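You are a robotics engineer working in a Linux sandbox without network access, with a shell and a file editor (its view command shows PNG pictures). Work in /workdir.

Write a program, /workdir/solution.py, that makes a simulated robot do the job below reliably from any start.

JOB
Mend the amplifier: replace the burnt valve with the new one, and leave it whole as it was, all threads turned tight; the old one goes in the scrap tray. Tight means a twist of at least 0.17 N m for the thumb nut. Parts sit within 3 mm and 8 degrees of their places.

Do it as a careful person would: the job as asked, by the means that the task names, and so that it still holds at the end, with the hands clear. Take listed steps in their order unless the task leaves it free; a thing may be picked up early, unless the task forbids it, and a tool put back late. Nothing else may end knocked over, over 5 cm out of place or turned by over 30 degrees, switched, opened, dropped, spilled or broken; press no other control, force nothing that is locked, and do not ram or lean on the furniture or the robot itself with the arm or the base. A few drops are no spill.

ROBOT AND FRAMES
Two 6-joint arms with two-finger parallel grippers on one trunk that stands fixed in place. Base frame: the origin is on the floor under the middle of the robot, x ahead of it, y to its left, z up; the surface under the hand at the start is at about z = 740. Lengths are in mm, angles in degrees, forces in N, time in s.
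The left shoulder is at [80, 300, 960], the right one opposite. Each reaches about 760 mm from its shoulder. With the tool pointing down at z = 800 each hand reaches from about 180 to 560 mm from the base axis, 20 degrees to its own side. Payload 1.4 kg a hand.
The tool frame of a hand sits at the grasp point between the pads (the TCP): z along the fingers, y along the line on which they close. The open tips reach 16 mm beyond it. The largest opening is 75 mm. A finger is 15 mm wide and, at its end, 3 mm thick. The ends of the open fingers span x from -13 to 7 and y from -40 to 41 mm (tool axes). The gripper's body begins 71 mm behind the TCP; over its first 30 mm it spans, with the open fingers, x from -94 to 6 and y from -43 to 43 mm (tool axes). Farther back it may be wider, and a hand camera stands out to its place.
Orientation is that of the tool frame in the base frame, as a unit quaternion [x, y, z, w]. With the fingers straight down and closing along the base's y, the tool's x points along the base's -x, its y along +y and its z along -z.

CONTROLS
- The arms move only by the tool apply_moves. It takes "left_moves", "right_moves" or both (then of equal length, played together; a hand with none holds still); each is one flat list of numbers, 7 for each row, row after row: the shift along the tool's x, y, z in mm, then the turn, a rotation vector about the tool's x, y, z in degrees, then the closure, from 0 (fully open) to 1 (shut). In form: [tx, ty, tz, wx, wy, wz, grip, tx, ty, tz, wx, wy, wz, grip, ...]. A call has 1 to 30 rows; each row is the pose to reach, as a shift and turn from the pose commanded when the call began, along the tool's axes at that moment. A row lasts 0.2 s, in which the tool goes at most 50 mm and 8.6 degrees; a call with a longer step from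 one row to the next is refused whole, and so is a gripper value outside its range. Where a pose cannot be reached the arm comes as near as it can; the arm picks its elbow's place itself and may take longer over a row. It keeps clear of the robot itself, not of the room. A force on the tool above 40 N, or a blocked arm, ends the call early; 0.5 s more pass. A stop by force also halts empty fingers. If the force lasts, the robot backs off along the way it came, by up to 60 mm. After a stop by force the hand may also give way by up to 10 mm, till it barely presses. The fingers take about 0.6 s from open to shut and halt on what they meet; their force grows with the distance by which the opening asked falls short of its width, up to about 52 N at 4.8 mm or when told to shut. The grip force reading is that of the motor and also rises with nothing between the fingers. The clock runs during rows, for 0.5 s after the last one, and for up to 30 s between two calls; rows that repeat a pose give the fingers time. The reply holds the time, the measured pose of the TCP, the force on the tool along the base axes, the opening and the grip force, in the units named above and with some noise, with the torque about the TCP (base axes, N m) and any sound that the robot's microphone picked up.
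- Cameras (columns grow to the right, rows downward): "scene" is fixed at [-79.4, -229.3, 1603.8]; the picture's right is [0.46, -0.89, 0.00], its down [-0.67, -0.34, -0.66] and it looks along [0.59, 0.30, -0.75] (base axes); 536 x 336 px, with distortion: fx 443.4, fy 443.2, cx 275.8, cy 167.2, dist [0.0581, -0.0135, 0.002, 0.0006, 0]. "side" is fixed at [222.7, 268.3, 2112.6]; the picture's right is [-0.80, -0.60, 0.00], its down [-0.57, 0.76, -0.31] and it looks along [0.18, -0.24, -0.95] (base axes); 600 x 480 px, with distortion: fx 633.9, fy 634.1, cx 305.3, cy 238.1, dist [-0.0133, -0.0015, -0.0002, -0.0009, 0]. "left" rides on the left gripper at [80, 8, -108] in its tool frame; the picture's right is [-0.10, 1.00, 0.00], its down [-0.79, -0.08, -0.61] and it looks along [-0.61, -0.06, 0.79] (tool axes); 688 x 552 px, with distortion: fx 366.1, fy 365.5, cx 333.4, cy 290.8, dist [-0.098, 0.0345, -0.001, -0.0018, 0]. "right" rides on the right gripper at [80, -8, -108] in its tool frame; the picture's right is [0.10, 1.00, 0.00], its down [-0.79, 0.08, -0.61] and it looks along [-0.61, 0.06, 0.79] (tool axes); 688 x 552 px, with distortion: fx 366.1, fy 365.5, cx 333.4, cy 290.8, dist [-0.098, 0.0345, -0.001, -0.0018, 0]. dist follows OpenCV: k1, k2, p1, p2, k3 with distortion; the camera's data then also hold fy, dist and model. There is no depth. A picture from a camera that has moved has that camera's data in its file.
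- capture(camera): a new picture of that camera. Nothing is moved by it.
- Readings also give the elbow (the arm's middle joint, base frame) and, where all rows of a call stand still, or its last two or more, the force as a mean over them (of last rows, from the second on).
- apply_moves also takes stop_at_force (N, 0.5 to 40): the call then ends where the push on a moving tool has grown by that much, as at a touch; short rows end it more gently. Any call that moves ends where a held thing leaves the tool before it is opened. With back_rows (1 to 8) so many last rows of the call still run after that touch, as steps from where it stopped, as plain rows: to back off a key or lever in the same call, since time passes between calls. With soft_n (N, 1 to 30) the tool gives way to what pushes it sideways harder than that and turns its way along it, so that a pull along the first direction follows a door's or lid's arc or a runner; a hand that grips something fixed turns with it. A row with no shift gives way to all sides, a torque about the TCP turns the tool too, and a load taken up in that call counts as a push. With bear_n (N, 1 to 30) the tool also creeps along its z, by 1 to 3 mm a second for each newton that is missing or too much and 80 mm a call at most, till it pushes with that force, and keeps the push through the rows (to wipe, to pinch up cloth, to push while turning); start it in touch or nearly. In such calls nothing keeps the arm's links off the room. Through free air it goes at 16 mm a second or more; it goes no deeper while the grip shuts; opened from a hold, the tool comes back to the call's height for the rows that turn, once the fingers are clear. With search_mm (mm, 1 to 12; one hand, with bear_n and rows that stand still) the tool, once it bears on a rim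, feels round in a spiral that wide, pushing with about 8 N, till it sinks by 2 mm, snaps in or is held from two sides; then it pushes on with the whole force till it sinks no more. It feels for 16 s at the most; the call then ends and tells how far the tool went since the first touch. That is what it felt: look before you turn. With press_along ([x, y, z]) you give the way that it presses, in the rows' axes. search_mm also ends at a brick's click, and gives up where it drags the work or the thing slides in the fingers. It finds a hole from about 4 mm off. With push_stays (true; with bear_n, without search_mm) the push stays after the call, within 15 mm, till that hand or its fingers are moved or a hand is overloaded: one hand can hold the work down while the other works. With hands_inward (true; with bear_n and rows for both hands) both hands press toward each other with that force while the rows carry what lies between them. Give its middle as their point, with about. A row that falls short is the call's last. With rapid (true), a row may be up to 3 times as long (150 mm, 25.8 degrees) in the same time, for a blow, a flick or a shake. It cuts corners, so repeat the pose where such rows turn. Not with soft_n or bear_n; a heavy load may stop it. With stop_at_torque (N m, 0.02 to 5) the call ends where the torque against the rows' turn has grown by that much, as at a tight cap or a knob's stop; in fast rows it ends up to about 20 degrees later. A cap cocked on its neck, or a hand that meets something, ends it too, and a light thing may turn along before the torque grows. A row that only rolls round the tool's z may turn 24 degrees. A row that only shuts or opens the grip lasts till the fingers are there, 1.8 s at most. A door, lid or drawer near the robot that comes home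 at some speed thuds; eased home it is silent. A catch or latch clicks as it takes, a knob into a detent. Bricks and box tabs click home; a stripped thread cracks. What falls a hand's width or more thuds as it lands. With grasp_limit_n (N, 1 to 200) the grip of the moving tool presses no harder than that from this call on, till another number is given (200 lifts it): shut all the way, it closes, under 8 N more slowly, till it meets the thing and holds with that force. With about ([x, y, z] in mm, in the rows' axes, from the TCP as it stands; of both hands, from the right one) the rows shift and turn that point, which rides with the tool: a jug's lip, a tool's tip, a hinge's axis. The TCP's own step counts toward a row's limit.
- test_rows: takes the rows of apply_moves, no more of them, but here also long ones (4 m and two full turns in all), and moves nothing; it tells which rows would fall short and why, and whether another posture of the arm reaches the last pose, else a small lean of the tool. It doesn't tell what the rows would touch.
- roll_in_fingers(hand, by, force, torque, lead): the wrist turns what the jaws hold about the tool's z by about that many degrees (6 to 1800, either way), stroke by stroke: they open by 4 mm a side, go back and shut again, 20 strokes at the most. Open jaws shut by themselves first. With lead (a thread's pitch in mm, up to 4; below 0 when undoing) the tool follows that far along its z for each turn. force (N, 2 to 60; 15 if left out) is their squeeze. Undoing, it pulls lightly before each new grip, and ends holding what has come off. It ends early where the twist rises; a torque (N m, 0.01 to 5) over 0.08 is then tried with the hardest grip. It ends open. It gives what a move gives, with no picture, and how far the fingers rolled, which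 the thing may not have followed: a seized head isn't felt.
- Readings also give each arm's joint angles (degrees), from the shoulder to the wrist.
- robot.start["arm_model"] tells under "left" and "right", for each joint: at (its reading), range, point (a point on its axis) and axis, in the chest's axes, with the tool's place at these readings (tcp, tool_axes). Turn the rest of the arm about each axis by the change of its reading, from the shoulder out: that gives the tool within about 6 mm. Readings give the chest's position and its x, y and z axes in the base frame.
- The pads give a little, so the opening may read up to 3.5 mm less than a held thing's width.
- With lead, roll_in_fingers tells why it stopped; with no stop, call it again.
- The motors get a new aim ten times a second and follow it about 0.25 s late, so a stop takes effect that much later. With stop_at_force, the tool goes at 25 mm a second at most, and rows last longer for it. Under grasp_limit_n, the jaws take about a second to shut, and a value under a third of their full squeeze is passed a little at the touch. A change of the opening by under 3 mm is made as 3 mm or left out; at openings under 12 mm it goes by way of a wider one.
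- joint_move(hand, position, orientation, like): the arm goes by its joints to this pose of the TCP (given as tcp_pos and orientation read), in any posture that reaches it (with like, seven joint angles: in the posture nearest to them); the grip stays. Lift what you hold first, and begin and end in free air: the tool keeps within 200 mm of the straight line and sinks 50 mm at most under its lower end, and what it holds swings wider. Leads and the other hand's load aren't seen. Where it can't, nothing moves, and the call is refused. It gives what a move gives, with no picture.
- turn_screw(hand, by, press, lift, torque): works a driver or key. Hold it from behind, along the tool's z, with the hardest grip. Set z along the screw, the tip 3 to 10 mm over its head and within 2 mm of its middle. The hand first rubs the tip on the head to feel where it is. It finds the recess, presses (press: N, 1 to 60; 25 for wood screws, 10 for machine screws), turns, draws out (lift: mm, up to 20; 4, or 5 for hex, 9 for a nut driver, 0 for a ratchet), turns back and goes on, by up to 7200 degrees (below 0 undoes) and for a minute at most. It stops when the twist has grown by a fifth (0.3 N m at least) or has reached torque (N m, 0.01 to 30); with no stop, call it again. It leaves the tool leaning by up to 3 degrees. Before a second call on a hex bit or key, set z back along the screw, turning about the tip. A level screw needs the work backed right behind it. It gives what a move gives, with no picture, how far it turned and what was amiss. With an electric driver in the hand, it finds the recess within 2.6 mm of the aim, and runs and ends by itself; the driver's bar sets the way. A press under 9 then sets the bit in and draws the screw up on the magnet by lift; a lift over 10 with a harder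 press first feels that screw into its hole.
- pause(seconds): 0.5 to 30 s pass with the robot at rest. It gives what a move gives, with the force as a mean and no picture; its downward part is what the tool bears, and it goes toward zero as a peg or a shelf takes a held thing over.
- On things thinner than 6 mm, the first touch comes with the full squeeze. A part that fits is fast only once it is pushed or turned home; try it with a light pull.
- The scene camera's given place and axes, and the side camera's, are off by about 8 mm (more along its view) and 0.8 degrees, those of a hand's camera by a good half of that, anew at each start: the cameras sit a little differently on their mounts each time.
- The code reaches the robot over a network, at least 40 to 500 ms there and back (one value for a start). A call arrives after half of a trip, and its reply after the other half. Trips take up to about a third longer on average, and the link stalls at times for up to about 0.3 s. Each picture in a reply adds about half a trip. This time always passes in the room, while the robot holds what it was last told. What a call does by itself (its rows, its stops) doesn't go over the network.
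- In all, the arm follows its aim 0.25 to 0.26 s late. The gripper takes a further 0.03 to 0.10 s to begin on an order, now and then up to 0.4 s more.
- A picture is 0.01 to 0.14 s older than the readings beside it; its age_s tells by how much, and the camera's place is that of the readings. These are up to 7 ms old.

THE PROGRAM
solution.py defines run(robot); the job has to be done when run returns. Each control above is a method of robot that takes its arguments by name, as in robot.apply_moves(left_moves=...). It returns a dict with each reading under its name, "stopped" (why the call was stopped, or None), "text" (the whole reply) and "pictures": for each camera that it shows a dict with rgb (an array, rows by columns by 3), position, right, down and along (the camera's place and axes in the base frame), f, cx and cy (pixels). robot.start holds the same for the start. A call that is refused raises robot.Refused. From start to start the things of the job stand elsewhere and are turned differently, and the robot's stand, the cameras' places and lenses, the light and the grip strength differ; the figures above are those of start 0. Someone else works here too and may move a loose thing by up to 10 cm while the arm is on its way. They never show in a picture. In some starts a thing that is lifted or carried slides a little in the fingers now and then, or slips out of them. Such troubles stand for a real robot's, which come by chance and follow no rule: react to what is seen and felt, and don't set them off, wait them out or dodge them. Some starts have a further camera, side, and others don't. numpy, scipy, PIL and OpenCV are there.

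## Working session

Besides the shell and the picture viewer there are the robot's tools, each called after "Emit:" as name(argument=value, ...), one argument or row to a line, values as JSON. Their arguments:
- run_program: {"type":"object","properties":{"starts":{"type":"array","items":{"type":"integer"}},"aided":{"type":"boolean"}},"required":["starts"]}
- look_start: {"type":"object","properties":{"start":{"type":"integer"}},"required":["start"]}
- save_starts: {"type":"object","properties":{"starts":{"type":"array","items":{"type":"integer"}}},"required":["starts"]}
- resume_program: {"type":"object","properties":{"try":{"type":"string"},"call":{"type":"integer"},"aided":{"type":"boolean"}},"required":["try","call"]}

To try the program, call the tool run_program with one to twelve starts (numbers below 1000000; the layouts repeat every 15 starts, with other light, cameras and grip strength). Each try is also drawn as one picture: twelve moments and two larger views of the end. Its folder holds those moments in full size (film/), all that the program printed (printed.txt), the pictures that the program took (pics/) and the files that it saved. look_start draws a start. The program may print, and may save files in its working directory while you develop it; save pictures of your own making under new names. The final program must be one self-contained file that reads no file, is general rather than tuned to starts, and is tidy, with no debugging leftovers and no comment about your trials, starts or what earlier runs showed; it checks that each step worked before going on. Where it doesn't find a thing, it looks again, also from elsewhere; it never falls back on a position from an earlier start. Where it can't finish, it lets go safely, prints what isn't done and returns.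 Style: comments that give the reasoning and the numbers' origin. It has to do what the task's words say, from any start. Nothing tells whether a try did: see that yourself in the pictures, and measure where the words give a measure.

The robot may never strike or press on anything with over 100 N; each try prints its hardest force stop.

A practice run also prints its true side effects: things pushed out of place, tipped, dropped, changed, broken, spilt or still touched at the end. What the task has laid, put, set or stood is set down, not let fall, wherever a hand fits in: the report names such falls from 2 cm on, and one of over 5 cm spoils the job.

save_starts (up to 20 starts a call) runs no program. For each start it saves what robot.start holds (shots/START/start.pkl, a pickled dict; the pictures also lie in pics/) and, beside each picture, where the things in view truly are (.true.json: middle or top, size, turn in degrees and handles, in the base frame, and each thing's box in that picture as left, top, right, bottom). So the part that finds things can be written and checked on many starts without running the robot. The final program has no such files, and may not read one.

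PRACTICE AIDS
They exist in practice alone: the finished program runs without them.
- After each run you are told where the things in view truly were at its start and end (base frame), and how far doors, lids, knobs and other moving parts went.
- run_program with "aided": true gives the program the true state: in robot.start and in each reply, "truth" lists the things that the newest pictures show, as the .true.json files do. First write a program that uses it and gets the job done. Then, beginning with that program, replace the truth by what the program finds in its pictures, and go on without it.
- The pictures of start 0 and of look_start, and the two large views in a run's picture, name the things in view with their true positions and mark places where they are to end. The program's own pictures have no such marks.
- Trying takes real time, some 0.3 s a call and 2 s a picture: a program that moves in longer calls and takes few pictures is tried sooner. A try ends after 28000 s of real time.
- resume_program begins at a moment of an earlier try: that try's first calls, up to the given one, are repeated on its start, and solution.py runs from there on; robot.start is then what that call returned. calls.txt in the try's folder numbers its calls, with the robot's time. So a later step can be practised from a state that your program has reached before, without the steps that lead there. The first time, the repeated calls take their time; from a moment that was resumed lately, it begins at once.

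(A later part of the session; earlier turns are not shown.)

```bash
cd /workdir; cat src/30_arm.py src/40_parts.py
```

```text
# ---------------------------------------------------------------- the arm

# Spheres round the moving parts; sizes are those of the task's text and of the hand's pictures.
# The shut finger on the +y side is a wedge: at each z of the tool, its far edge (x) and half its thickness.
FINGER_ROWS = [(14.5, -6, 1.5), (8, -10.5, 2.1), (0, -16, 2.7), (-10, -23, 3.5), (-20, -30, 5), (-32, -42, 6.7),
               (-46, -64, 8.7), (-60, -97, 11)]
FINGER_SPHERES = [((x, r, z), r) for z, far, r in FINGER_ROWS for x in np.linspace(6 - r, far + r, 4)]
# The hand and the arm: (frame of the chain, centre, radius).
ARM_SPHERES = ([(6, (x, y, -80), 17) for x in (-78, -56, -32, -8) for y in (-30, 0, 30)]
               + [(6, (-44, 0, z), 32) for z in (-105, -135, -166)]
               + [(6, (85, 0, -115), 21), (6, (50, 0, -113), 12), (6, (15, 0, -110), 12)]
               + [(3, (74, 0, 55), 42), (3, (0, 0, 0), 45), (3, (30, 0, 45), 38), (2, (0, 0, 0), 55)]
               + [(2, (x, 0, 60), 38) for x in (60, 120, 185)])
# What the hand's camera sees of a finger and of the rail behind it, as corners in the tool frame.
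FINGER_CORNERS = [(6, 0, 16), (6, 2.5, 16), (-5, 0, 16), (-5, 2.5, 16), (-50, 0, -40), (-90, 0, -61),
                  (-90, 24, -61), (4, 24, -61), (4, 0, -61), (4, 18, -38), (4, 0, -75), (4, 24, -75)]
FINGER_TIP = np.array([6.0, 1.8, 16.0])
FULL_OPENING = 75.0


def box_distance(points, pose, box):
    """Signed distance of points from a box."""
    p, spans = apply(inv(pose), points), np.reshape(box, (3, 2))
    d = np.maximum(spans[:, 0] - p, p - spans[:, 1])
    return norm(np.maximum(d, 0), axis=-1) + np.minimum(d.max(-1), 0)


def distance(points, obstacles):
    """Distance of points from the nearest of the obstacles (pose, box); what is beyond 120 mm doesn't matter."""
    least = np.full(points.shape[:-1], 120.0)
    for pose, box in obstacles:
        spans = np.reshape(box, (3, 2))
        offset = points - apply(pose, spans.mean(1))
        near = np.einsum("...i,...i->...", offset, offset) < (np.maximum(least, 0) + norm(np.diff(spans)) / 2) ** 2
        least[near] = np.minimum(least[near], box_distance(points[near], pose, box))
    return least


class Arm:
    """One arm.  Its readings are off by offsets of the joints, of its foot and of the hand, which
    are learnt from pictures; all poses that go in and out of this class are true ones."""

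    # Deviations of these offsets (six joints, foot, hand shift, hand turn) before any picture: the
    # task names 2 to 6 degrees for the hand, nearly all from the wrist.  The foot's yaw and level
    # place can't be told from the work's place, so they stay zero.
    UNKNOWN = np.array([0.01, 1, 1, 3, 3, 3, 0.01, 0.01, 6, 8, 8, 8, 0.5, 0.5, 0.5])
    # Play of the gears: a joint trails its motor by this much.
    BACKLASH = np.array([0.24, 0.08, 0.03, 0.03, 0.08, 0.1])
    # N m for a radian between aim and joint; they agree with the sag under the cage's weight.
    STIFFNESS = np.array([80, 80, 80, 10, 10, 10.0])
    # Stick and slip make a joint's smallest moves this uncertain.
    JERK = np.array([0.1, 0.2, 0.25, 0.1, 0.08, 0.06])

    def __init__(self, robot, hand):
        self.robot, self.hand = robot, hand
        self.errors = np.zeros(15)
        self.trail = np.zeros(6)
        self.read(robot.start)
        self.aim, self.sent = self.q.copy(), None    # sent: the aim with the effort, if it is known
        self.effort = np.zeros(3), np.zeros(3)       # force that the tool is to exert, and where in it
        self.closure = 0.0
        self.load = []    # spheres (centre, radius) of what is held, in the tool frame
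        self.given_mount = inv(self.reading) @ View(robot.start["pictures"][hand]).pose
        self.mount = self.given_mount.copy()    # the camera as seen from the real fingers
        # Friction stops each joint this far short of its aim, going down and going up.
        self.dead = np.array([[0.5, 1.2, 0.85, 0.9, 0.75, 0.75]] * 2)

    # -- readings and the error model

    def read(self, reply):
        side, key = SIDE[self.hand], self.hand + "_"
        j = reply[key + "joint angles"]
        joints = np.array([-side * j[0], j[1], j[3] - 90, j[4], side * (j[5] - 90), -side * j[6]])
        self.reading = frame(reply[key + "tcp_pos"], Rotation.from_quat(reply[key + "orientation"]).as_matrix())
        # The joints are rounded to 0.1 degree, which is up to a millimetre at the tool; its place is
        # read to 0.1 mm.  Least squares gets the best of both.
        model = forward(self.hand, joints)
        weight = 0.03 / np.array([0.1, 0.1, 0.1, 0.05, 0.05, 0.05])
        A = tool_slopes(self.hand, joints) * weight[:, None]
        q = joints + np.linalg.solve(A.T @ A + np.eye(6), A.T @ (weight * motion_of(self.reading @ inv(model), model[:3, 3])))
        if hasattr(self, "q"):
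            self.trail = np.clip(self.trail - (q - self.q), -self.BACKLASH, self.BACKLASH)
        self.q, self.reply = q, reply
        self.opening = reply[key + "opening"]

    def camera_pose(self, q, errors):
        return (frame(errors[6:9]) @ forward(self.hand, q + errors[:6])
                @ frame(errors[9:12], rot(*errors[12:])) @ self.given_mount)

    def hand_offset(self):
        return frame(self.errors[9:12], rot(*self.errors[12:])) @ self.given_mount @ inv(self.mount)

    def pose_at(self, q):
        return self.camera_pose(q, self.errors) @ inv(self.mount)

    @property
    def joints(self):
        return self.q + self.trail

    @property
    def pose(self):
        return self.pose_at(self.joints)

    def joints_for(self, poses):
        flange = frame(-self.errors[6:9]) @ np.asarray(poses) @ inv(self.hand_offset())
        return inverse(self.hand, flange) - self.errors[:6]

    def look(self):
        """A picture from the hand, placed by the error model, with the hand itself masked."""
        view = View(self.robot.capture(camera=self.hand)["pictures"][self.hand])
        view.pose = self.camera_pose(self.joints, self.errors)
        pose = self.pose
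        for side in (1, -1):
            corners = (np.array(FINGER_CORNERS) + (0, self.opening / 2 + self.closure * 1.5, 0)) * (1, side, 1)
            cv2.fillConvexPoly(view.hidden, cv2.convexHull(np.int32(view.project(apply(pose, corners)))), 1)
        rail = view.project(apply(pose, [(-70, -45, -64), (-70, 45, -64), (0, -45, -62), (0, 45, -62)]))
        view.hidden[int(rail[2:, 1].min()) - 8:] = 1
        margin = 7 if (self.mount != self.given_mount).any() else 45
        view.hidden = cv2.dilate(view.hidden, np.ones((margin, margin), np.uint8))
        return view

    # -- clearance

    def spheres(self, q, opening=None, load=None):
        """Centres (poses x spheres x 3) and radii of the fingers, the arm and the load."""
        half = (self.opening if opening is None else opening) / 2
        parts = [(6, (x, side * (y + half), z), r) for (x, y, z), r in FINGER_SPHERES for side in (1, -1)]
        parts += ARM_SPHERES + [(6, c, r) for c, r in (self.load if load is None else load)]
        frames = frame(self.errors[6:9]) @ chain(self.hand, np.atleast_2d(q) + self.errors[:6])
        frames[:, 6] = frames[:, 6] @ self.hand_offset()
        index, centres, radii = (np.array(part) for part in zip(*parts))
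        spread = np.zeros((len(index), 7, 4))
        spread[np.arange(len(index)), index] = np.c_[centres, np.ones(len(index))]
        return spread.reshape(-1, 28) @ frames[:, :, :3].swapaxes(2, 3).reshape(-1, 28, 3), radii

    def gaps(self, q, obstacles, opening=None, load=None):
        """Gap of each sphere to the obstacles (pose, box) and the table, for each set of joint angles."""
        q = np.atleast_2d(q)
        reached = slack(q) > 1
        centres, radii = self.spheres(q[reached], opening, load)
        gaps = np.full((len(q), len(radii)), -99.0)
        gaps[reached] = np.minimum(distance(centres, obstacles), centres[..., 2] - TABLE) - radii
        return gaps

    def clearance(self, q, obstacles, opening=None):
        return self.gaps(q, obstacles, opening).min(1)

    def merit(self, poses, obstacles, opening):
        """How good poses are to work in: 1 with room to spare; 0 or less with the finger tips 1.5 mm
        from an obstacle, the rest of the fingers 3 mm, the arm 7 mm, or a joint 3 degrees from its limit."""
        q = self.joints_for(poses).reshape(-1, 6)
        gaps = np.split(self.gaps(q, obstacles, opening, []), [len(FINGER_SPHERES), 2 * len(FINGER_SPHERES)], 1)
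        spare = [(gaps[0].min(1) - 1.5) / 2.5, (gaps[1].min(1) - 3) / 4, (gaps[2].min(1) - 7) / 7, (slack(q) - 3) / 5]
        return 1 - np.exp(-np.maximum(spare, -3)).sum(0).reshape(np.shape(poses)[:-2])

    def route(self, goal, obstacles, gap):
        """Joint waypoints to the goal: straight if that is clear, else by the shortest of many detours."""
        start = np.clip(self.q, LOW + 1.5, HIGH - 1.5)
        ends = self.clearance(np.array([start, goal]), obstacles)

        def clear(a, b, first, last):
            # Near its ends a way need not be clearer than these ends are.
            count = int(np.abs(b - a).max() / 2.5) + 2
            s = np.linspace(0, 1, count)
            need = np.minimum.reduce([gap + 0 * s, first - 2 + 1.2 * s * count, last - 2 + 1.2 * (1 - s) * count])
            return (self.clearance(a + s[:, None] * (b - a), obstacles) >= need).all()

        if clear(start, goal, *ends):
            return [goal]
        rng = np.random.default_rng(0)
        weight = np.array([1.5, 1.5, 1.2, 0.7, 0.6, 0.4])
        vias = (start + rng.random((1500, 1)) * (goal - start)
                + rng.normal(size=(1500, 6)) / weight * rng.uniform(4, 30, (1500, 1)))
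        vias = vias[self.clearance(vias, obstacles) > gap + 5]
        vias = vias[np.argsort(norm((vias - start) * weight, axis=1) + norm((vias - goal) * weight, axis=1))]
        outward, inward = [], []
        for via in vias[:150].tolist() + vias[150::4].tolist():
            via = np.array(via)
            out, back = clear(start, via, ends[0], 99), clear(via, goal, 99, ends[1])
            if out and back:
                return [via, goal]
            outward += [via] * int(out)
            inward += [via] * int(back)
        for a in outward[:25]:
            for b in inward[:25]:
                if clear(a, b, 99, 99):
                    return [a, b, goal]
        raise Trouble("no clear way for the arm")

    # -- moving

    def with_effort(self, aim):
        """The joints are springs: set off from the aim by this much, they exert the effort."""
        force, point = self.effort
        torques = np.degrees(tool_slopes(self.hand, aim, point)[:3]).T @ force / 1000
        return np.clip(aim + np.degrees(torques / self.STIFFNESS), LOW + 0.6, HIGH - 0.6)

    def send(self, aims, **options):
        """Play joint aims, one a row.  Steps that are too long for a row are split."""
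        if self.sent is None:
            self.renew_aim()
        poses, last = [], self.sent
        for aim in map(self.with_effort, aims):
            count = 1
            while True:
                part = forward(self.hand, np.linspace(last, aim, count + 1))
                steps = inv(part[:-1]) @ part[1:]
                if norm(steps[:, :3, 3], axis=1).max() < 40 and norm(rotvec(steps), axis=1).max() < 8.3:
                    break
                count += 1
            poses += list(part[1:])
            last = aim
        origin = forward(self.hand, self.sent)
        for first in range(0, len(poses), 30):
            steps = inv(origin) @ np.array(poses[first:first + 30])
            rows = np.c_[steps[:, :3, 3], rotvec(steps), np.full(len(steps), self.closure)]
            self.read(self.robot.apply_moves(**{self.hand + "_moves": rows.ravel().tolist()}, **options))
            origin = poses[first:first + 30][-1]
            if self.reply["stopped"] or "out of reach" in self.reply["text"]:
                self.aim, self.sent = self.q.copy(), None
                raise Trouble("the arm stopped: %s" % (self.reply["stopped"] or "out of reach"))
        self.aim, self.sent = aims[-1], last

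    def renew_aim(self):
        """Rows count from the last aim, which is unknown at the start and after a stop: set it anew."""
        here = forward(self.hand, self.q)
        self.sent = self.q.copy()
        self.read(self.robot.joint_move(hand=self.hand, position=here[:3, 3].tolist(),
                                        orientation=Rotation.from_matrix(here[:3, :3]).as_quat().tolist(),
                                        like=self.reply[self.hand + "_joint angles"]))

    @property
    def middle(self):
        """The aim, counted from the joints, that just bears the arm's weight."""
        return (self.dead[1] - self.dead[0]) / 2

    def lead(self, way):
        """How far the aim has to run ahead of joints that move the given way (-1 to 1 each)."""
        return way * np.where(way > 0, self.dead[1], self.dead[0])

    def run_joints(self, path, learn=True, **options):
        """Follow joint angles, with the aim ahead by the friction."""
        path = np.asarray(path)
        if not (slack(path) > -1).all():
            raise Trouble("a pose is out of reach")
        steps = np.diff(np.vstack([self.joints, path]), axis=0)
        way, trail, aims = np.zeros(6), self.trail, []
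        for q, step in zip(path, steps):
            way = np.clip(way + step / 0.12, -1, 1)
            trail = np.clip(trail - step, -self.BACKLASH, self.BACKLASH)
            aims.append(q - trail + self.lead(way))
        before = self.q
        self.send(aims + aims[-1:] * 2, **options)
        if learn:
            for j in np.flatnonzero((np.abs(way) == 1) & (way * (self.q - before) > 0.5)):
                short = np.clip(way[j] * (self.aim[j] - self.q[j]), 0, 2.2)
                self.dead[int(way[j] > 0), j] += 0.25 * (short - self.dead[int(way[j] > 0), j])

    def travel(self, goal, obstacles, gap=15):
        """Go to a pose through free air."""
        goal = self.joints_for(goal)
        if slack(goal) < 0:
            raise Trouble("a pose is out of reach")
        for q in self.route(goal, obstacles, gap):
            # The last bit is taken slowly, so that the joints don't coast past it.
            near = q - (q - self.joints) * min(0.5, 1.5 / max(np.abs(q - self.joints).max(), 1e-6))
            self.run_joints([near, q])

    def follow(self, poses, **options):
        self.run_joints(self.joints_for(poses), **options)

    def line(self, goal, step=8.0, **options):
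        """Go straight to a pose, step mm a row."""
        far = max(norm(goal[:3, 3] - self.pose[:3, 3]) / step, norm(rotvec(goal @ inv(self.pose))) / (0.6 * step))
        self.follow(blend(self.pose, goal, int(far) + 1), **options)

    def approach(self, goal, point=(0, 0, 0), **tolerances):
        """Go straight to a pose near other things.  On a long way the joints may run some
        millimetres past their aim, so the last 6 mm are a move of their own."""
        way = goal[:3, 3] - self.pose[:3, 3]
        if norm(way) > 9:
            self.line(frame(-6 * unit(way)) @ goal)
        self.line(goal, step=2)
        return self.settle(goal, point, **tolerances)

    def settle(self, goal, point=(0, 0, 0), level=0.4, height=1.6, turn=1.0, tries=8):
        """Nudge the tool onto a pose, till the given point of it is within the tolerances."""
        weight = 1 / np.array([level, level, height, turn, turn, turn])
        boost = np.zeros((2, 6))
        for attempt in range(tries + 1):
            miss = weight * motion_of(goal @ inv(self.pose), apply(self.pose, point))
            if attempt == tries or max(norm(miss[:2]), abs(miss[2]), norm(miss[3:])) < 1:
                break
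            # Each joint that moves adds its own jerk, so take the set that is likely to end nearest.
            J = tool_slopes(self.hand, self.q, point) * weight[:, None]
            plans = []
            for bits in range(1, 64):
                A = J * (bits >> np.arange(6) & 1)
                step = np.linalg.solve(A.T @ A + np.diag(0.1 * (A * A).sum(0) + 1e-6), A.T @ miss)
                plans.append((norm(miss - A @ step) ** 2 + norm(A * self.JERK) ** 2, step))
            step = min(plans, key=lambda plan: plan[0])[1]
            way, before = np.sign(step.round(4)), self.q
            step = step + np.abs(way) * (self.trail + way * self.BACKLASH)
            # A steady aim makes a joint stick and then jump.  A push of two rows moves it by about
            # 0.6 of what the push has beyond the friction, and can be as small as needed.
            side = (way > 0).astype(int), np.arange(6)
            push = np.where(way, step / 0.6 + self.lead(way) + way * boost[side], self.middle)
            self.send([before + push] * 2 + [before + step + self.middle] * 2)
            boost[side] += 0.8 * np.clip(way * (before + step - self.q), -0.3, 0.3)
        LOG("  settle", attempt, miss / weight)
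        return attempt < tries

    def relax(self):
        """Take the aim back to where the joints are, so that they push on nothing."""
        self.send([self.q + self.middle])

    def open_to(self, opening):
        self.closure = float(np.clip(1 - opening / FULL_OPENING, 0, 1))
        self.send([self.aim])

    def grip(self, force):
        """Shut with a limited force; returns the opening."""
        self.closure = 1.0
        self.send([self.q + self.middle] * 2, grasp_limit_n=force)
        return self.opening


# ---------------------------------------------------------------- the parts
# The amplifier's frame: origin on the floor under the middle socket, x to the right as one faces the
# knobs, y to the back.  All sizes were measured in hand-camera pictures.

DECK = 796.0
CHASSIS = [("red", (-130, 130, -38, 102, 748, 794)), ("cream", (-122.5, 122.5, -38.5, -38, 751.5, 791)),
           ("dark", (-111, -33.3, 58, 86, DECK, 857.5)), ("dark", (40.3, 104, 58, 86, DECK, 845.5)),
           ("steel", (4, 72, 14.8, DECK, 846)),
           (None, (-102, -42, 46, 98, DECK, 850)), (None, (48, 96, 46, 98, DECK, 840)),
           (None, (0, 20, -53, -38, 765, 785)), (None, (48, 68, -53, -38, 765, 785))]
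# Under the cage: two posts that end in studs, three sockets with a dot in front, two sound valves.
STUD_X = 101.0
STUD_TOP = 905.0
SOCKET = 799.0
INSIDE = ([("steel", (x, 0, r, z0, z1)) for x in (-STUD_X, STUD_X) for r, z0, z1 in ((4.5, DECK, 888), (3, 888, STUD_TOP))]
          + [("white", (x, 0, 18, DECK, SOCKET)) for x in (-60, 0, 60)]
          + [("white", (x, -22, 1.8, DECK, DECK + 0.1)) for x in (-60, 0, 60)]
          + [(None, (-60, 0, 15.5, SOCKET, 857)), (None, (60, 0, 17, SOCKET, 867))])
# Flat tops of the transformers, where the nuts wait.
NUT_RESTS = [(-95, 72, 857.5), (-49, 72, 857.5), (55, 72, 845.5), (90, 72, 845.5)]

# The cage's frame is the amplifier's when it is in place.
CAGE_TOP = 890.0
HANDLE = np.array([0, 0, 918.0])
CAGE = [("dark", (-113, 113, -31, 31, DECK, CAGE_TOP)), (None, (-45, 45, -5.5, 5.5, CAGE_TOP, 924))]
SLOTS = [("slot", (s * x - 1.8, s * x + 1.8, -19, 19, CAGE_TOP, CAGE_TOP + 0.1))
         for s in (-1, 1) for x in (4, 12, 20, 28, 52, 60, 68, 76, 84)]

# A nut's frame is at the foot of its hub.
NUT = [("brass", (0, 0, 11.85, 5.5, 13.7)), ("bore", (0, 0, 3.25, 13.7, 13.8))]
NUT_HEAD = np.array([0, 0, 10.5])

# A valve's frame is at the bottom of its base, z toward the dome, the white line on the -y side.
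SPIGOT, PINS = 14.0, 11.0
VALVE_MIDDLE = np.array([0, 0, 32.0])
VALVE_FOOT = [("black", (0, 0, 15.5, 0, 17)), ("black", (0, 0, 3.9, -SPIGOT, 0))]
NEW_VALVE = VALVE_FOOT + [("glass", (0, 0, 14.2, 17, 68)), (None, (0, 0, 12, 68, 77))]
BURNT_VALVE = VALVE_FOOT + [("bore", (0, 0, 14.2, 17, 64)), ("white", (0, 0, 14.2, 64, 68)), (None, (0, 0, 13, 68, 76))]

# The block with a hole in which a valve can stand, and the scrap tray.
STAND_TOP = 760.0
STAND = [("ply", (-28, 28, -28, 28, TABLE, STAND_TOP)), ("hole", (0, 0, 10.5, STAND_TOP, STAND_TOP + 0.1))]
TRAY_SIZE = np.array([85.0, 130.0])
TRAY_FLOOR, TRAY_RIM = 744.0, 766.0
TRAY = ([(None, (x, x + 3, -65, 65, TABLE, TRAY_RIM)) for x in (-42.5, 39.5)]
        + [(None, (-42.5, 42.5, y, y + 3, TABLE, TRAY_RIM)) for y in (-65, 62)]
        + [(None, (-42.5, 42.5, -65, 65, TABLE + 1, TRAY_FLOOR))])

# Of each thing: its solids; the point about which it is fitted; the spacing of its edge points; the
# least share of them that a true match finds; and, if it is carried, the spheres that stand for it,
# its weight, its width in the fingers, the opening with which they come to it and the axis of the
# round part that they grip.
VALVE = dict(middle=VALVE_MIDDLE, step=1.5, least=0.2, weight=0.4, width=28.5, opening=36, axle=(VALVE_MIDDLE, UP),
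             spheres=[((0, 0, -5), 10)] + [((0, 0, z), 15.5) for z in (9, 27, 45, 63)])
MODELS = {
    "chassis": dict(solids=CHASSIS + INSIDE, middle=(0, 0, 830), step=2.5, least=0.2),
    "cage": dict(solids=CAGE + SLOTS, middle=(0, 0, 880), step=3.0, least=0.3, weight=2.85, width=9.5, opening=32,
                 axle=(HANDLE, (1, 0, 0)),
                 spheres=[((x, y, z), 14) for x in np.linspace(-103, 103, 8) for y in (-20, 20) for z in (808, 843, 880)]),
    "nut": dict(solids=NUT, middle=NUT_HEAD, step=1.5, least=0.3, weight=0.3, width=23, opening=36,
                axle=(NUT_HEAD, UP), spheres=[((0, 0, 9), 12)]),
    "new valve": dict(solids=NEW_VALVE, **VALVE),
    "burnt valve": dict(solids=BURNT_VALVE, **VALVE),
    "stand": dict(solids=STAND, middle=(0, 0, STAND_TOP), step=2.0, least=0.25),
    "tray": dict(solids=TRAY, middle=(0, 0, TRAY_RIM), step=3.0),
}


class Thing(Body):
    """A body that the arm has to keep clear of."""

    def __init__(self, name, pose=None):
        self.name = name
        self.__dict__.update(MODELS[name])
        super().__init__(self.solids, pose, self.step)

    def boxes(self):
        sizes = [s if len(s) == 6 else (s[0] - s[2], s[0] + s[2], s[1] - s[2], s[1] + s[2], s[3], s[4])
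                 for _, s in self.solids]
        return [(self.pose, s) for s in sizes if s[5] - s[4] > 3]

    def load(self, grasp):
        """Its spheres in the tool frame; grasp is its pose there."""
        return [(apply(grasp, centre), radius) for centre, radius in self.spheres]

    def room(self, poses, obstacles):
        """Its gap to the obstacles in each of the poses."""
        centres, radii = (np.array(part) for part in zip(*self.spheres))
        points = centres @ poses[..., :3, :3].swapaxes(-1, -2) + poses[..., None, :3, 3]
        return (distance(points, obstacles) - radii).min(-1)


def lying(x, y, yaw):
    """A valve on the table, its dome toward yaw.  The base is wider than the glass, so the dome is lower."""
    return frame((x, y, TABLE + 15.3), rot(z=yaw) @ rot(y=91.4)) @ frame(-VALVE_MIDDLE)


# How a thing is sought on the table: its pose at a place, its footprint, the turns that differ, and
# its colour (brightness, red over green, green over blue, each less that of the wood).
SOUGHT = {
    "new valve": (lying, (-32, 36, -14, 14), range(0, 360, 6), lambda light, red, yellow: red + yellow < -0.5),
    "stand": (placed, (-28, 28, -28, 28), range(0, 90, 8), lambda light, red, yellow: (red < -0.1) & (yellow - red > 0.08) & (light > 0)),
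}
```

```bash
cd /workdir; sed -n 1,270p src/50_job.py
```

```text
# ---------------------------------------------------------------- finding things

def search(view, spots, model, footprint, share, turns, cell, spread, others=()):
    """The best fit (x, y, yaw, quality) of model(x, y, yaw) on the table, or None.  It is tried in all
    turns wherever spots of its colour cover the given share of its footprint."""
    low = np.array([50.0, -850.0])
    grid = np.histogram2d(*spots[:, :2].T, bins=[np.arange(low[0], 950, cell), np.arange(low[1], 850, cell)])[0]
    grid = (grid > 0).astype(np.float32)
    half = int(1.3 * np.abs(footprint).max() / cell) + 1
    tried = []
    for yaw in turns:
        corners = apply(placed(0, 0, yaw), [(footprint[i], footprint[j], 0) for i, j in ((0, 2), (1, 2), (1, 3), (0, 3))])
        kernel = np.zeros((2 * half + 1, 2 * half + 1), np.float32)
        cv2.fillConvexPoly(kernel, np.int32(corners[:, 1::-1] / cell + half + 0.5), 1)
        cover = cv2.filter2D(grid, -1, kernel / kernel.sum(), borderType=cv2.BORDER_CONSTANT)
        cells = np.argwhere(cover > share)
        # Places that lie near each other share one outline.
        for block in np.unique(cells // 28, axis=0):
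            places = low + cell * (cells[(cells // 28 == block).all(1)] + 0.5)
            middle = places.mean(0)
            outline = Outline(view, model(*middle, yaw), border=100)
            if len(outline.points) > 12:
                pixels = view.project(outline.points + np.c_[places - middle, 0 * places[:, 0]][:, None])
                blur = 2 if cell * view.K[0, 0] < 4 * norm(outline.points[0] - view.eye) else 4
                score = view.edge_score(pixels, outline.gradients(), blur) / np.sqrt(len(outline.points))
                tried.append((score.max(), *places[score.argmax()], yaw))
    fits = []
    for _, x, y, yaw in sorted(tried, reverse=True)[:8]:
        bodies = model(x, y, yaw)
        pivot = Outline(view, bodies, border=100).points.mean(0)
        found = fit(view, bodies, spread, pivot, others)
        if found:
            pose = found.motion @ placed(x, y, yaw)
            # With little of the outline in view, a good match means little.
            quality = found.support / max(found.seen.sum(), 0.6 * len(Outline(view, bodies, border=300).points), 12)
            fits.append((quality, *apply(pose, pivot[2] * UP)[:2], bearing(pose[:2, 0]), found))
    if not fits:
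        return None
    quality, x, y, yaw, found = max(fits, key=lambda f: f[0])
    SHOW("search", view, found)
    return x, y, yaw, quality


def find_amplifier(view):
    """Its chassis is the only large dark red thing.  The camera may be off by 8 mm and 0.8 degrees."""
    f = view.features
    red = (f[..., 1] - 0.9 * f[..., 2] > 0.35) & (view.hidden == 0)
    red = cv2.morphologyEx(red.astype(np.uint8), cv2.MORPH_OPEN, np.ones((2, 2), np.uint8))
    if not red.any():
        return None
    return search(view, view.at_height(np.argwhere(red)[:, ::-1], DECK - 10),
                  lambda x, y, yaw: closed_amplifier(placed(x, y, yaw), coarse=True), (-135, 135, -43, 107), 0.08,
                  range(0, 360, 6), 7.0, [8, 8, 8, 0.8, 0.8, 3])


def find_tray(view):
    """It is yellow.  Its footprint lies inside its silhouette both at the height of its rim and at that
    of its foot; if that comes out too small, a part of it is hidden."""
    yellow = (view.features[..., 2] - view.features[..., 1] > 0.5) & (view.hidden == 0)
    yellow = cv2.morphologyEx(yellow.astype(np.uint8), cv2.MORPH_OPEN, np.ones((3, 3), np.uint8))
    for contour in cv2.findContours(yellow, cv2.RETR_EXTERNAL, cv2.CHAIN_APPROX_SIMPLE)[0]:
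        if cv2.contourArea(contour) > 1500:
            rim, foot = (np.float32(view.at_height(cv2.convexHull(contour), z)[:, :2]) for z in (TRAY_RIM, TABLE + 3))
            area, footprint = cv2.intersectConvexConvex(rim, foot)
            if area > 0:
                (x, y), sides, yaw = cv2.minAreaRect(footprint)
                LOG("  tray", x, y, np.array(sides), yaw, area)
                if np.abs(np.sort(sides) - TRAY_SIZE).max() < 7 and area > 0.85 * TRAY_SIZE.prod():
                    return placed(x, y, yaw + 90 * (sides[0] > sides[1]))
    return None


def closed_amplifier(pose, coarse=False, step=7.0):
    if coarse:
        nuts = [("brass", (s * STUD_X, 0, 11.85, CAGE_TOP + 5.5, CAGE_TOP + 13.7)) for s in (1, -1)]
        return [Body(CHASSIS + CAGE + nuts, pose, step)]
    return [Body(CHASSIS, pose), Thing("cage", pose)] + [Body(NUT[:1], pose @ frame((s * STUD_X, 0, CAGE_TOP))) for s in (1, -1)]


def finger_tips(arm, views):
    """The camera's place relative to the open fingers, or None.  In the mean of many pictures the
    background blurs to an even tone, and the two dark tips stand out."""
    grey = np.mean([view.rgb.mean(2) for view in views], 0).astype(np.float32)
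    view = views[0]
    tips = [(FINGER_TIP + (0, FULL_OPENING / 2, 0)) * (1, side, 1) for side in (-1, 1)]
    pixels = []
    for u, v in view.project(apply(view.pose @ inv(arm.given_mount), tips)).astype(int):
        patch = cv2.resize(grey[v - 45:v + 55, u - 50:u + 50], None, fx=4, fy=4, interpolation=cv2.INTER_CUBIC)
        level = (np.percentile(patch[-40:], 10) + np.median(patch[:80])) / 2
        for _ in range(3):
            count, labels = cv2.connectedComponents((patch < level).astype(np.uint8))
            if count < 2:
                return None
            rows, columns = np.nonzero(labels == 1 + np.bincount(labels[-1], minlength=count)[1:].argmax())
            top = rows.min()
            middle = columns[rows < top + 12].mean()
            if not (24 < top < 370 and 12 < middle < 388):
                return None
            c = int(middle)
            level = (np.median(patch[top - 20:top - 8, c - 12:c + 12]) + np.median(patch[top + 14:top + 28, c - 4:c + 4])) / 2
        pixels.append((u - 50 + (middle + 0.5) / 4 - 0.5, v - 45 + top / 4 - 0.5))
    rays = view.rays(pixels) @ view.pose[:3, :3] @ arm.given_mount[:3, :3].T
    a, b = rays * np.linalg.lstsq(np.c_[-rays[0], rays[1]], tips[1] - tips[0], rcond=None)[0][:, None]
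    mount = frame((tips[0] + tips[1] - a - b) / 2, arm.given_mount[:3, :3])
    LOG("tips", np.array(pixels).ravel(), b - a, mount[:3, 3] - arm.given_mount[:3, 3], mount[:3, 3] - (frame(arm.errors[9:12], rot(*arm.errors[12:])) @ arm.given_mount)[:3, 3])
    if norm(b - a - tips[1] + tips[0]) < 1.6 and norm(mount[:3, 3] - arm.given_mount[:3, 3]) < 30:
        return mount
    return None


def white_line(view, valve):
    """The turn about its axis that brings the model's line onto the valve's, or None if that isn't seen."""
    angles = np.arange(360.0)
    normals = np.c_[np.sin(np.radians(angles)), -np.cos(np.radians(angles)), 0 * angles]
    points = apply(valve.pose, 15.8 * normals[:, None] + np.arange(4, 14.0)[:, None] * UP)
    facing = (unit(view.eye - points[:, 5]) * (normals @ valve.pose[:3, :3].T)).sum(1)
    pixels = view.project(points)
    grey = np.median(view.sample(view.smooth, pixels).mean(2), 1)
    # The line is 2 mm or 8 degrees wide with black on both sides; the sheen of lamps is much wider.
    sides = np.maximum(np.roll(grey, 10), np.roll(grey, -10))
    ridge = np.log((grey + 10) / (sides + 10)) * (facing > 0.4 * facing.max()) * view.shows(pixels).all(1)
    peak = int(ridge.argmax())
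    LOG("  line", peak, ridge[peak], facing[peak] / facing.max())
    if ridge[peak] < 0.35:
        return None
    around = np.arange(peak - 9, peak + 10)
    weights = np.maximum(grey[around % 360] - (grey[peak] + sides[peak]) / 2, 0)
    return float(wrap(weights @ around / weights.sum()))


def backed(poses, by=45.0):
    """Tool poses drawn back from a grip, half along the fingers and half up."""
    poses = np.array(poses)
    poses[..., :3, 3] += by * unit(UP - poses[..., :3, 2])
    return poses


def turned(pose, step):
    """A pose in all turns about its own z."""
    return np.asarray(pose)[..., None, :, :] @ np.array([placed(0, 0, yaw) for yaw in np.arange(0, 360, step)])


class Job:
    def __init__(self, robot):
        self.robot = robot
        self.arms = {hand: Arm(robot, hand) for hand in SIDE}
        self.arm = None
        self.amp = None
        self.things = []
        self.held, self.grasp = None, None    # the thing in the hand and its pose in the tool frame
        self.rng = np.random.default_rng(0)
        # Points of the table round the amplifier (in its frame), and which of them were seen bare.
        self.ground = np.mgrid[-420:420:6, -360:230:6, TABLE:TABLE + 1].reshape(3, -1).T
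        self.bare = np.zeros(len(self.ground), bool)

    # -- the room

    def obstacles(self, *but):
        """Boxes: the other arm, the robot's stand and mast, the leaflet, the wall and the things."""
        idle = next(arm for arm in self.arms.values() if arm is not self.arm)
        centres, radii = idle.spheres(idle.q)
        low, high = (centres[0] - radii[:, None]).min(0), (centres[0] + radii[:, None]).max(0)
        boxes = [(np.eye(4), np.c_[low, high].ravel()), (np.eye(4), (-150, 140, -450, 450, 0, 900)),
                 (np.eye(4), (-120, 40, -60, 60, 0, 1800)),
                 (self.amp, (-400, 700, 200, 600, TABLE, 1020)), (self.amp, (-900, -400, -900, 600, 0, 2000))]
        if not self.things:
            boxes.append((self.amp, (-130, 130, -53, 102, TABLE, 915)))
        return boxes + [box for thing in self.things if thing not in (self.held, *but) for box in thing.boxes()]

    def travel(self, goal):
        """Go through free air, above whatever small things lie about."""
        self.arm.travel(goal, self.obstacles() + [(self.amp, (-900, 900, -900, 900, 0, TABLE + 20))])

    def outward(self, place):
        return bearing(place[:2] - shoulder(self.arm.hand)[:2])

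    # -- looking

    def look(self):
        if self.held:
            self.held.pose = self.arm.pose @ self.grasp
        return self.arm.look()

    def in_sight(self, eye, points, *but):
        others = [thing for thing in self.things if thing not in but]
        return cast(others, eye, unit(points - eye))[0] > norm(points - eye, axis=1) - 3

    def view_of(self, target, direction=UP, thing=None, reach=(170, 260)):
        """A picture of a place, as nearly from the given direction as the arm allows."""
        arm, poses = self.arm, []
        for yaw, pitch, lean, far in self.rng.uniform((-115, -40, -35, reach[0]), (115, 45, 35, reach[1]), (1500, 4)):
            R = attitude(self.outward(target) + yaw, pitch, lean) @ arm.mount[:3, :3]
            poses.append(frame(target - far * unit(R @ (0, -0.42, 1)), R))    # above the finger tips
        eyes, poses = np.array(poses)[:, :3, 3], poses @ inv(arm.mount)
        q = arm.joints_for(poses)
        good = np.flatnonzero((slack(q) > 4) & (arm.clearance(q, self.obstacles()) > 25) & (poses[:, 2, 3] > TABLE + 70))
        cost = [between(eyes[i] - target, direction) + 0.1 * np.abs(q[i] - arm.q).max() for i in good]
        for i in good[np.argsort(cost)]:
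            if self.in_sight(eyes[i], target + 25 * np.array([heading(a) for a in (0, 90, 180, 270)]), thing).all():
                self.travel(poses[i])
                return self.look()
        raise Trouble("no place to look from")

    def match(self, view, things, spread, pivot, axes=np.eye(3)):
        """The fit of the things to a picture.  spread: how far they may be off, along and about the axes."""
        others = [thing for thing in self.things if thing not in things]
        found = fit(view, things, np.kron(np.eye(2), axes) * spread, pivot, others, aloft=self.held in things)
        LOG("  match", things[0].name, found and (round(found.quality, 2), round(found.support), motion_of(found.motion, np.array(pivot)), round(found.shift, 1)))
        SHOW("match", view, found)
        if not found or found.quality < things[0].least or found.support < 10:
            raise Trouble("the %s is not where it should be" % things[0].name)
        return found

    def refit(self, view, thing, shift, turn):
        """Correct the pose of a thing that rests on something."""
        spread = [shift, shift, 0.8, 0.2, 0.2, turn]
        thing.pose = self.match(view, [thing], spread, apply(thing.pose, thing.middle)).motion @ thing.pose

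    def open_table(self, view, *but):
        """Which ground points a picture shows, and their colour features less those of the wood."""
        points = apply(self.amp, self.ground)
        pixels = view.project(points)
        seen = view.shows(pixels) & (unit(points - view.eye) @ view.pose[:3, 2] > 0.6) & (norm(points - view.eye, axis=1) < 520)
        seen[seen] = self.in_sight(view.eye, points[seen], *but)
        if seen.sum() < 100:
            raise Trouble("the table is hidden")
        colours = view.sample(view.features, pixels[seen])
        warmth = colours[:, 1] + colours[:, 2]
        return seen, colours - np.median(colours[warmth >= np.percentile(warmth, 40)], 0)

    def note_bare(self, view):
        seen, tint = self.open_table(view)
        # Shade and sheen change the wood's brightness and fade it, but keep its hue.
        self.bare[seen] = (np.abs(tint[:, 1] - tint[:, 2]) < 0.3) & (np.abs(tint[:, 1] + tint[:, 2]) < 0.62)

    def spot(self, view, thing):
        """Seek a thing all over the table in a picture; returns its pose or None."""
        if thing.name == "tray":
            return find_tray(view)
        seen, tint = self.open_table(view, thing)
        pose, footprint, turns, coloured = SOUGHT[thing.name]
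        spots = apply(self.amp, self.ground[seen][coloured(*tint.T)])
        # What is seen in front of the table lies nearer to the camera.
        spots += (view.eye - spots) * 15 / (view.eye[2] - TABLE)
        found = search(view, spots, lambda *place: [Body(thing.solids, pose(*place), 4.0)], footprint, 0.2, turns, 5.0,
                       [4, 4, 1, 0.2, 0.2, 4], [other for other in self.things if other is not thing])
        LOG("  spot", thing.name, found and (apply(inv(self.amp), (*found[:2], 0))[:2], round(wrap(found[2] - bearing(self.amp[:2, 0]))), round(found[3], 2)))
        return pose(*found[:3]) if found and found[3] > thing.least else None

    def sweep_table(self):
        """Pictures of the table round the amplifier."""
        for x, y in ((-200, -80), (-230, 80), (-40, -130), (-300, -150), (-130, -220), (110, -170), (-330, 30), (-190, 160)):
            try:
                view = self.view_of(apply(self.amp, (x, y, TABLE + 15)), reach=(240, 330))
                self.note_bare(view)
            except Trouble:
                continue
            yield view

    def find(self, *missing):
        """Seek things that stand on the table."""
        missing = list(missing)
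        self.things = [thing for thing in self.things if thing not in missing]
        for view in self.sweep_table():
            for thing in missing[:]:
                if (pose := self.spot(view, thing)) is not None:
                    thing.pose = pose
                    self.things.append(thing)
                    missing.remove(thing)
```

```bash
cd /workdir; sed -n 271,520p src/50_job.py
```

```text
            if not missing:
                return
        raise Trouble("the %s is nowhere to be seen" % missing[0].name)

    def locate(self, thing):
        """Measure from near where a thing on the table is now; it may have been moved."""
        for _ in range(3):
            if thing not in self.things:
                self.find(thing)
            view = self.view_of(apply(thing.pose, thing.middle), thing=thing, reach=(200, 280))
            if (pose := self.spot(view, thing)) is None:
                self.things.remove(thing)
                continue
            moved, thing.pose = norm(apply(pose, thing.middle) - apply(thing.pose, thing.middle)), pose
            if moved < 25:
                return
        raise Trouble("the %s can't be made out" % thing.name)

    def free_places(self, thing, places):
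        """The gap round a thing in each of some places on the table, to obstacles and to what isn't bare."""
        # A single cell that looks odd among bare ones is grain.
        bare = self.bare.reshape(len(np.unique(self.ground[:, 0])), -1).astype(np.uint8)
        gaps = 6 * cv2.distanceTransform(np.pad(cv2.medianBlur(bare, 3), 1), cv2.DIST_L2, 5)
        centres, radii = (np.array(part) for part in zip(*thing.spheres))
        points = np.einsum("nij,sj->nsi", (inv(self.amp) @ places)[:, :2], np.c_[centres, np.ones(len(radii))])
        cells = np.clip(np.int32((points - self.ground[0, :2]) / 6 + 1.5), 0, np.array(gaps.shape) - 1)
        return np.minimum((gaps[cells[..., 0], cells[..., 1]] - radii).min(1), thing.room(places, self.obstacles(thing)))

    # -- choosing grips

    def rate(self, poses, thing, lift):
        """Merit of tool poses for taking or leaving a thing, with the ways back from there and up."""
        merit, obstacles = np.where(poses[..., 2, 2] < -0.3, 1.0, -9.0), self.obstacles(thing)
        for way in (poses, backed(poses), raised(poses, lift)):
            good = merit > -1
            if good.any():
                merit[good] = np.minimum(merit[good], self.arm.merit(way[good], obstacles, thing.opening))
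        return merit

    def best_place(self, thing, grasp, places, lift, costs=0.0):
        """Of the places (arranged in any shape) for a thing that is held so, the best with its merit."""
        merit = self.rate(places @ inv(grasp), thing, lift) - costs
        best = np.unravel_index(merit.argmax(), merit.shape)
        return merit[best], places[best]

    def best_hold(self, thing, holds, hold_costs, places, lifts, place_costs=0.0):
        """The best way to take a thing so that it can be put in one of the places, and its merit.
        holds: tool poses in the thing's frame; those in one row serve equally well for the places."""
        taking = self.rate(thing.pose @ holds, thing, lifts[0])
        best = -9.0, None
        for row in np.argsort(hold_costs - taking.max(1))[:40]:
            if taking[row].max() - hold_costs[row] <= max(best[0], -1):
                break
            hold = holds[row, taking[row].argmax()]
            putting = self.best_place(thing, inv(hold), places, lifts[1], place_costs)[0]
            best = max(best, (min(taking[row].max(), putting) - hold_costs[row], hold), key=lambda b: b[0])
        LOG("  hold", thing.name, best[0], best[1] is not None and (best[1][:3, 3], best[1][:3, 2]))
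        return best

    # -- handling

    def take(self, thing):
        """Note that a thing is in the fingers.  Its round part then lies midway between the pads."""
        grasp = inv(self.arm.pose) @ thing.pose
        point, axis = apply(grasp, thing.axle[0]), grasp[:3, :3] @ thing.axle[1]
        point = point - axis * (point @ axis)
        square = np.degrees(np.cross(axis, unit(axis * (1, 0, 1))))
        self.held, self.grasp = thing, motion(np.r_[0, -point[1], 0, square], point) @ grasp
        self.arm.load = thing.load(self.grasp)
        self.press(-thing.weight)

    def press(self, force):
        """From the next move on, push the held thing down (or draw it up) with this force."""
        self.arm.effort = -force * UP, apply(self.grasp, self.held.middle)

    def let_go(self):
        self.held.pose = self.arm.pose @ self.grasp
        self.press(0)
        self.arm.relax()
        self.arm.open_to(self.held.opening)
        self.held, self.arm.load = None, []

    def rise(self, height, step=8.0):
        self.arm.line(raised(self.arm.pose, height), step, learn=False)

    def back_off(self):
        self.arm.line(backed(self.arm.pose), learn=False)

    def pick(self, thing, hold, force, turn=2.0):
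        arm = self.arm
        arm.open_to(thing.opening)
        self.travel(backed(thing.pose @ hold))
        self.refit(self.look(), thing, 2, turn)
        arm.approach(thing.pose @ hold, level=1.0, height=1.5, turn=1.5, tries=5)
        width = arm.grip(force)
        LOG("  grip", thing.name, width)
        self.take(thing)
        if abs(width - thing.width) > 3.5:
            raise Trouble("the fingers missed the %s" % thing.name)

    def check_grasp(self):
        """See that the held thing lies in the fingers as it did.  It can only slide and turn between
        the pads.  One picture tells depth poorly, so a change counts only if it shows plainly."""
        thing, view, pose = self.held, self.look(), self.arm.pose
        if abs(self.arm.opening - thing.width) > 3.5:
            raise Trouble("the %s has slipped out of the fingers" % thing.name)
        found = self.match(view, [thing], [3, 0.7, 3, 0.7, 4, 0.7], pose[:3, 3], pose[:3, :3])
        LOG("  truth", TRUE(self, thing))
        if found.shift > 5:
            thing.pose = found.motion @ thing.pose
            self.take(thing)
        return view

    def lower(self, place, force=2.0):
        """Bring the held thing straight down till it rests on its place."""
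        for force in (force, 2 * force):
            self.press(force)
            self.rise(-2 - max(self.height_over(place), 0), step=2)
            LOG("  lower", motion_of(self.arm.pose @ self.grasp @ inv(place), place[:3, 3]), self.arm.reply[self.arm.hand + "_contact_force"], TRUE(self, self.held))
            if self.height_over(place) < 1.5:
                return
        if self.height_over(place) > 5:
            raise Trouble("the %s doesn't come down" % self.held.name)

    def set_down(self, place):
        """Put the held thing on something flat."""
        self.travel(raised(place, 30) @ inv(self.grasp))
        self.check_grasp()
        self.arm.approach(raised(place, 5) @ inv(self.grasp), level=1.2, height=2.5, turn=1.5, tries=3)
        self.lower(place)
        self.let_go()
        self.back_off()

    def insert(self, seat, entry, tip):
        """Feel the held thing into or onto its seat, which its tip first meets from entry mm above.
        The fits take it from about 1.2 mm off, and pictures and joints are each good to about that.
        So it is tried with a light touch, each time where the seat is then most likely to be."""
        arm, point = self.arm, apply(self.grasp, tip)
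        cells = np.mgrid[-5:5.1:0.25, -5:5.1:0.25].reshape(2, -1).T
        chance, drift = np.exp(-(cells ** 2).sum(1) / (2 * 1.6 ** 2)), np.zeros(2)

        def offset():
            return apply(arm.pose, point) - apply(seat, tip)

        for attempt in range(24):
            aim = cells[chance.argmax()] - drift
            arm.approach(frame((*aim, entry + 3)) @ seat @ inv(self.grasp), point, level=0.6, height=1.6, tries=4)
            # A plain drop leaves the joints at rest that could carry the tip sideways.
            start = offset()
            self.rise(entry - 2.5 - start[2], step=1.5)
            landed = offset()
            self.press(2.5)
            self.rise(-4, step=2)
            LOG("  peck", aim, start, landed, offset(), TRUE(self, self.held))
            if offset()[2] < entry - 3.5:
                return
            for place in (landed, offset()):
                chance *= 1 - 0.7 * np.exp(-((cells - place[:2]) ** 2).sum(1) / (2 * 0.9 ** 2))
            drift += 0.4 * ((landed - start)[:2] - drift)
            self.press(-self.held.weight)
            self.rise(4, step=2)
        raise Trouble("the %s doesn't go in" % self.held.name)

    def push(self, force):
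        """Press the held thing down on what it has entered, leaving it free to follow sideways."""
        self.press(force)
        self.rise(-3, step=1)

    def height_over(self, place):
        return (self.arm.pose @ self.grasp - place)[2, 3]

    # -- getting to know the place

    def find_work(self):
        for arm in self.arms.values():
            arm.sent = arm.q    # unknown, but near enough for a move that is a plain shift
            arm.line(raised(arm.pose, 985 - arm.pose[2, 3]), step=25, learn=False)
            arm.sent = None
        found = []
        for camera in ("scene", "side"):
            if camera in self.robot.start["pictures"]:
                found.append(find_amplifier(View(self.robot.capture(camera=camera)["pictures"][camera])))
        self.amp = placed(*max(filter(None, found), key=lambda f: f[3])[:3])
        LOG("amp", found)
        self.arm = min(self.arms.values(), key=lambda arm: norm(shoulder(arm.hand)[:2] - self.amp[:2, 3]))

    def calibrate(self):
        """Learn the arm's errors and the amplifier's place together, from pictures in varied postures."""
        arm, rough = self.arm, self.amp
        deviation = np.r_[arm.UNKNOWN, 18, 18, 3]
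        # What no offset explains (flex and play) is about half a millimetre and 0.13 degrees.
        scatter = np.diag(np.array([0.5, 0.5, 0.6, 0.13, 0.13, 0.15]) ** 2)
        pivot = np.array([0, 0, 860.0])

        def seen_amp(q, x):
            return inv(arm.camera_pose(q, x[:15])) @ rough @ placed(*x[15:])

        def slopes(q, x):
            back = inv(seen_amp(q, x))
            return np.transpose([motion_of(back @ seen_amp(q, x + d), pivot) for d in 0.01 * np.eye(18)]) / 0.01

        x, covariance, sightings, views = np.zeros(18), np.diag(deviation ** 2), [], []
        rng = np.random.default_rng(0)
        for number in range(16):
            if len(sightings) >= 9 and (mount := finger_tips(arm, views)) is not None:
                arm.mount = mount
                self.chassis = Thing("chassis", self.amp)
                self.cage = Thing("cage", self.amp)
                self.nuts = [Thing("nut", self.amp @ frame((side * STUD_X, 0, CAGE_TOP))) for side in (1, -1)]
                self.old = Thing("burnt valve", raised(self.amp, SOCKET))
                self.things = [self.chassis, self.cage, self.old, *self.nuts]
                return
            # Of some postures that show the amplifier above the fingers, take the one that tells most.
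            poses = []
            for _ in range(500):
                out = bearing(self.amp[:2, 3] - shoulder(arm.hand)[:2])
                R = attitude(out + rng.uniform(-95, 95), rng.uniform(-5, 45), rng.uniform(-30, 30)) @ arm.mount[:3, :3]
                ray = R @ (rng.uniform(-0.15, 0.15), rng.uniform(-0.45, -0.3), 1)
                eye = apply(self.amp, (rng.uniform(-40, 40), 15, 850)) - rng.uniform(190, 260) * ray
                poses.append(frame(eye, R) @ inv(arm.mount))
            qs, gap = arm.joints_for(poses), 30 if sightings else 55
            good = np.flatnonzero((arm.clearance(qs, self.obstacles()) > gap) & (slack(qs) > 5)
                                  & ((poses @ arm.mount)[:, 2, 3] > 960))[:25]
            gains = [np.linalg.slogdet((J := slopes(qs[i], x)) @ covariance @ J.T + scatter)[1]
                     - 0.002 * np.abs(qs[i] - arm.q).max() for i in good]
            arm.travel(poses[good[np.argmax(gains)]], self.obstacles(), gap - 5)
            view, q = arm.look(), arm.joints
            views.append(view)
            # Fit in the amplifier's frame, where the pose's uncertainty is known.
            view.pose = inv(seen_amp(q, x))
            J = slopes(q, x)
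            spread = np.linalg.cholesky(J @ covariance @ J.T + 4 * scatter)
            found = fit(view, closed_amplifier(np.eye(4)), spread, pivot)
            LOG("cal", q.round(), found and (round(found.quality, 2), round(found.support), found.z))
            SHOW("cal", view, found)
            if not found or found.quality < 0.3 or found.support < 60:
                continue
            sightings.append((q, seen_amp(q, x) @ found.motion, inv(inv(found.information + 1e-3 * np.eye(6)) + scatter)))
            for _ in range(3):
                H, g = np.diag(deviation ** -2.0), -x / deviation ** 2
                for q, seen, weight in sightings:
                    J, miss = slopes(q, x), motion_of(inv(seen_amp(q, x)) @ seen, pivot)
                    weight = weight / (1 + miss @ weight @ miss / 30) if len(sightings) > 3 else weight
                    H, g = H + J.T @ weight @ J, g + J.T @ weight @ miss
                covariance = inv(H)
                x = x + covariance @ g
            arm.errors, self.amp = x[:15], rough @ placed(*x[15:])
            LOG("   x", x, np.array([motion_of(inv(seen_amp(q, x)) @ seen, pivot) for q, seen, _ in sightings]).std(0))
        raise Trouble("could not measure the arm against the amplifier")
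```

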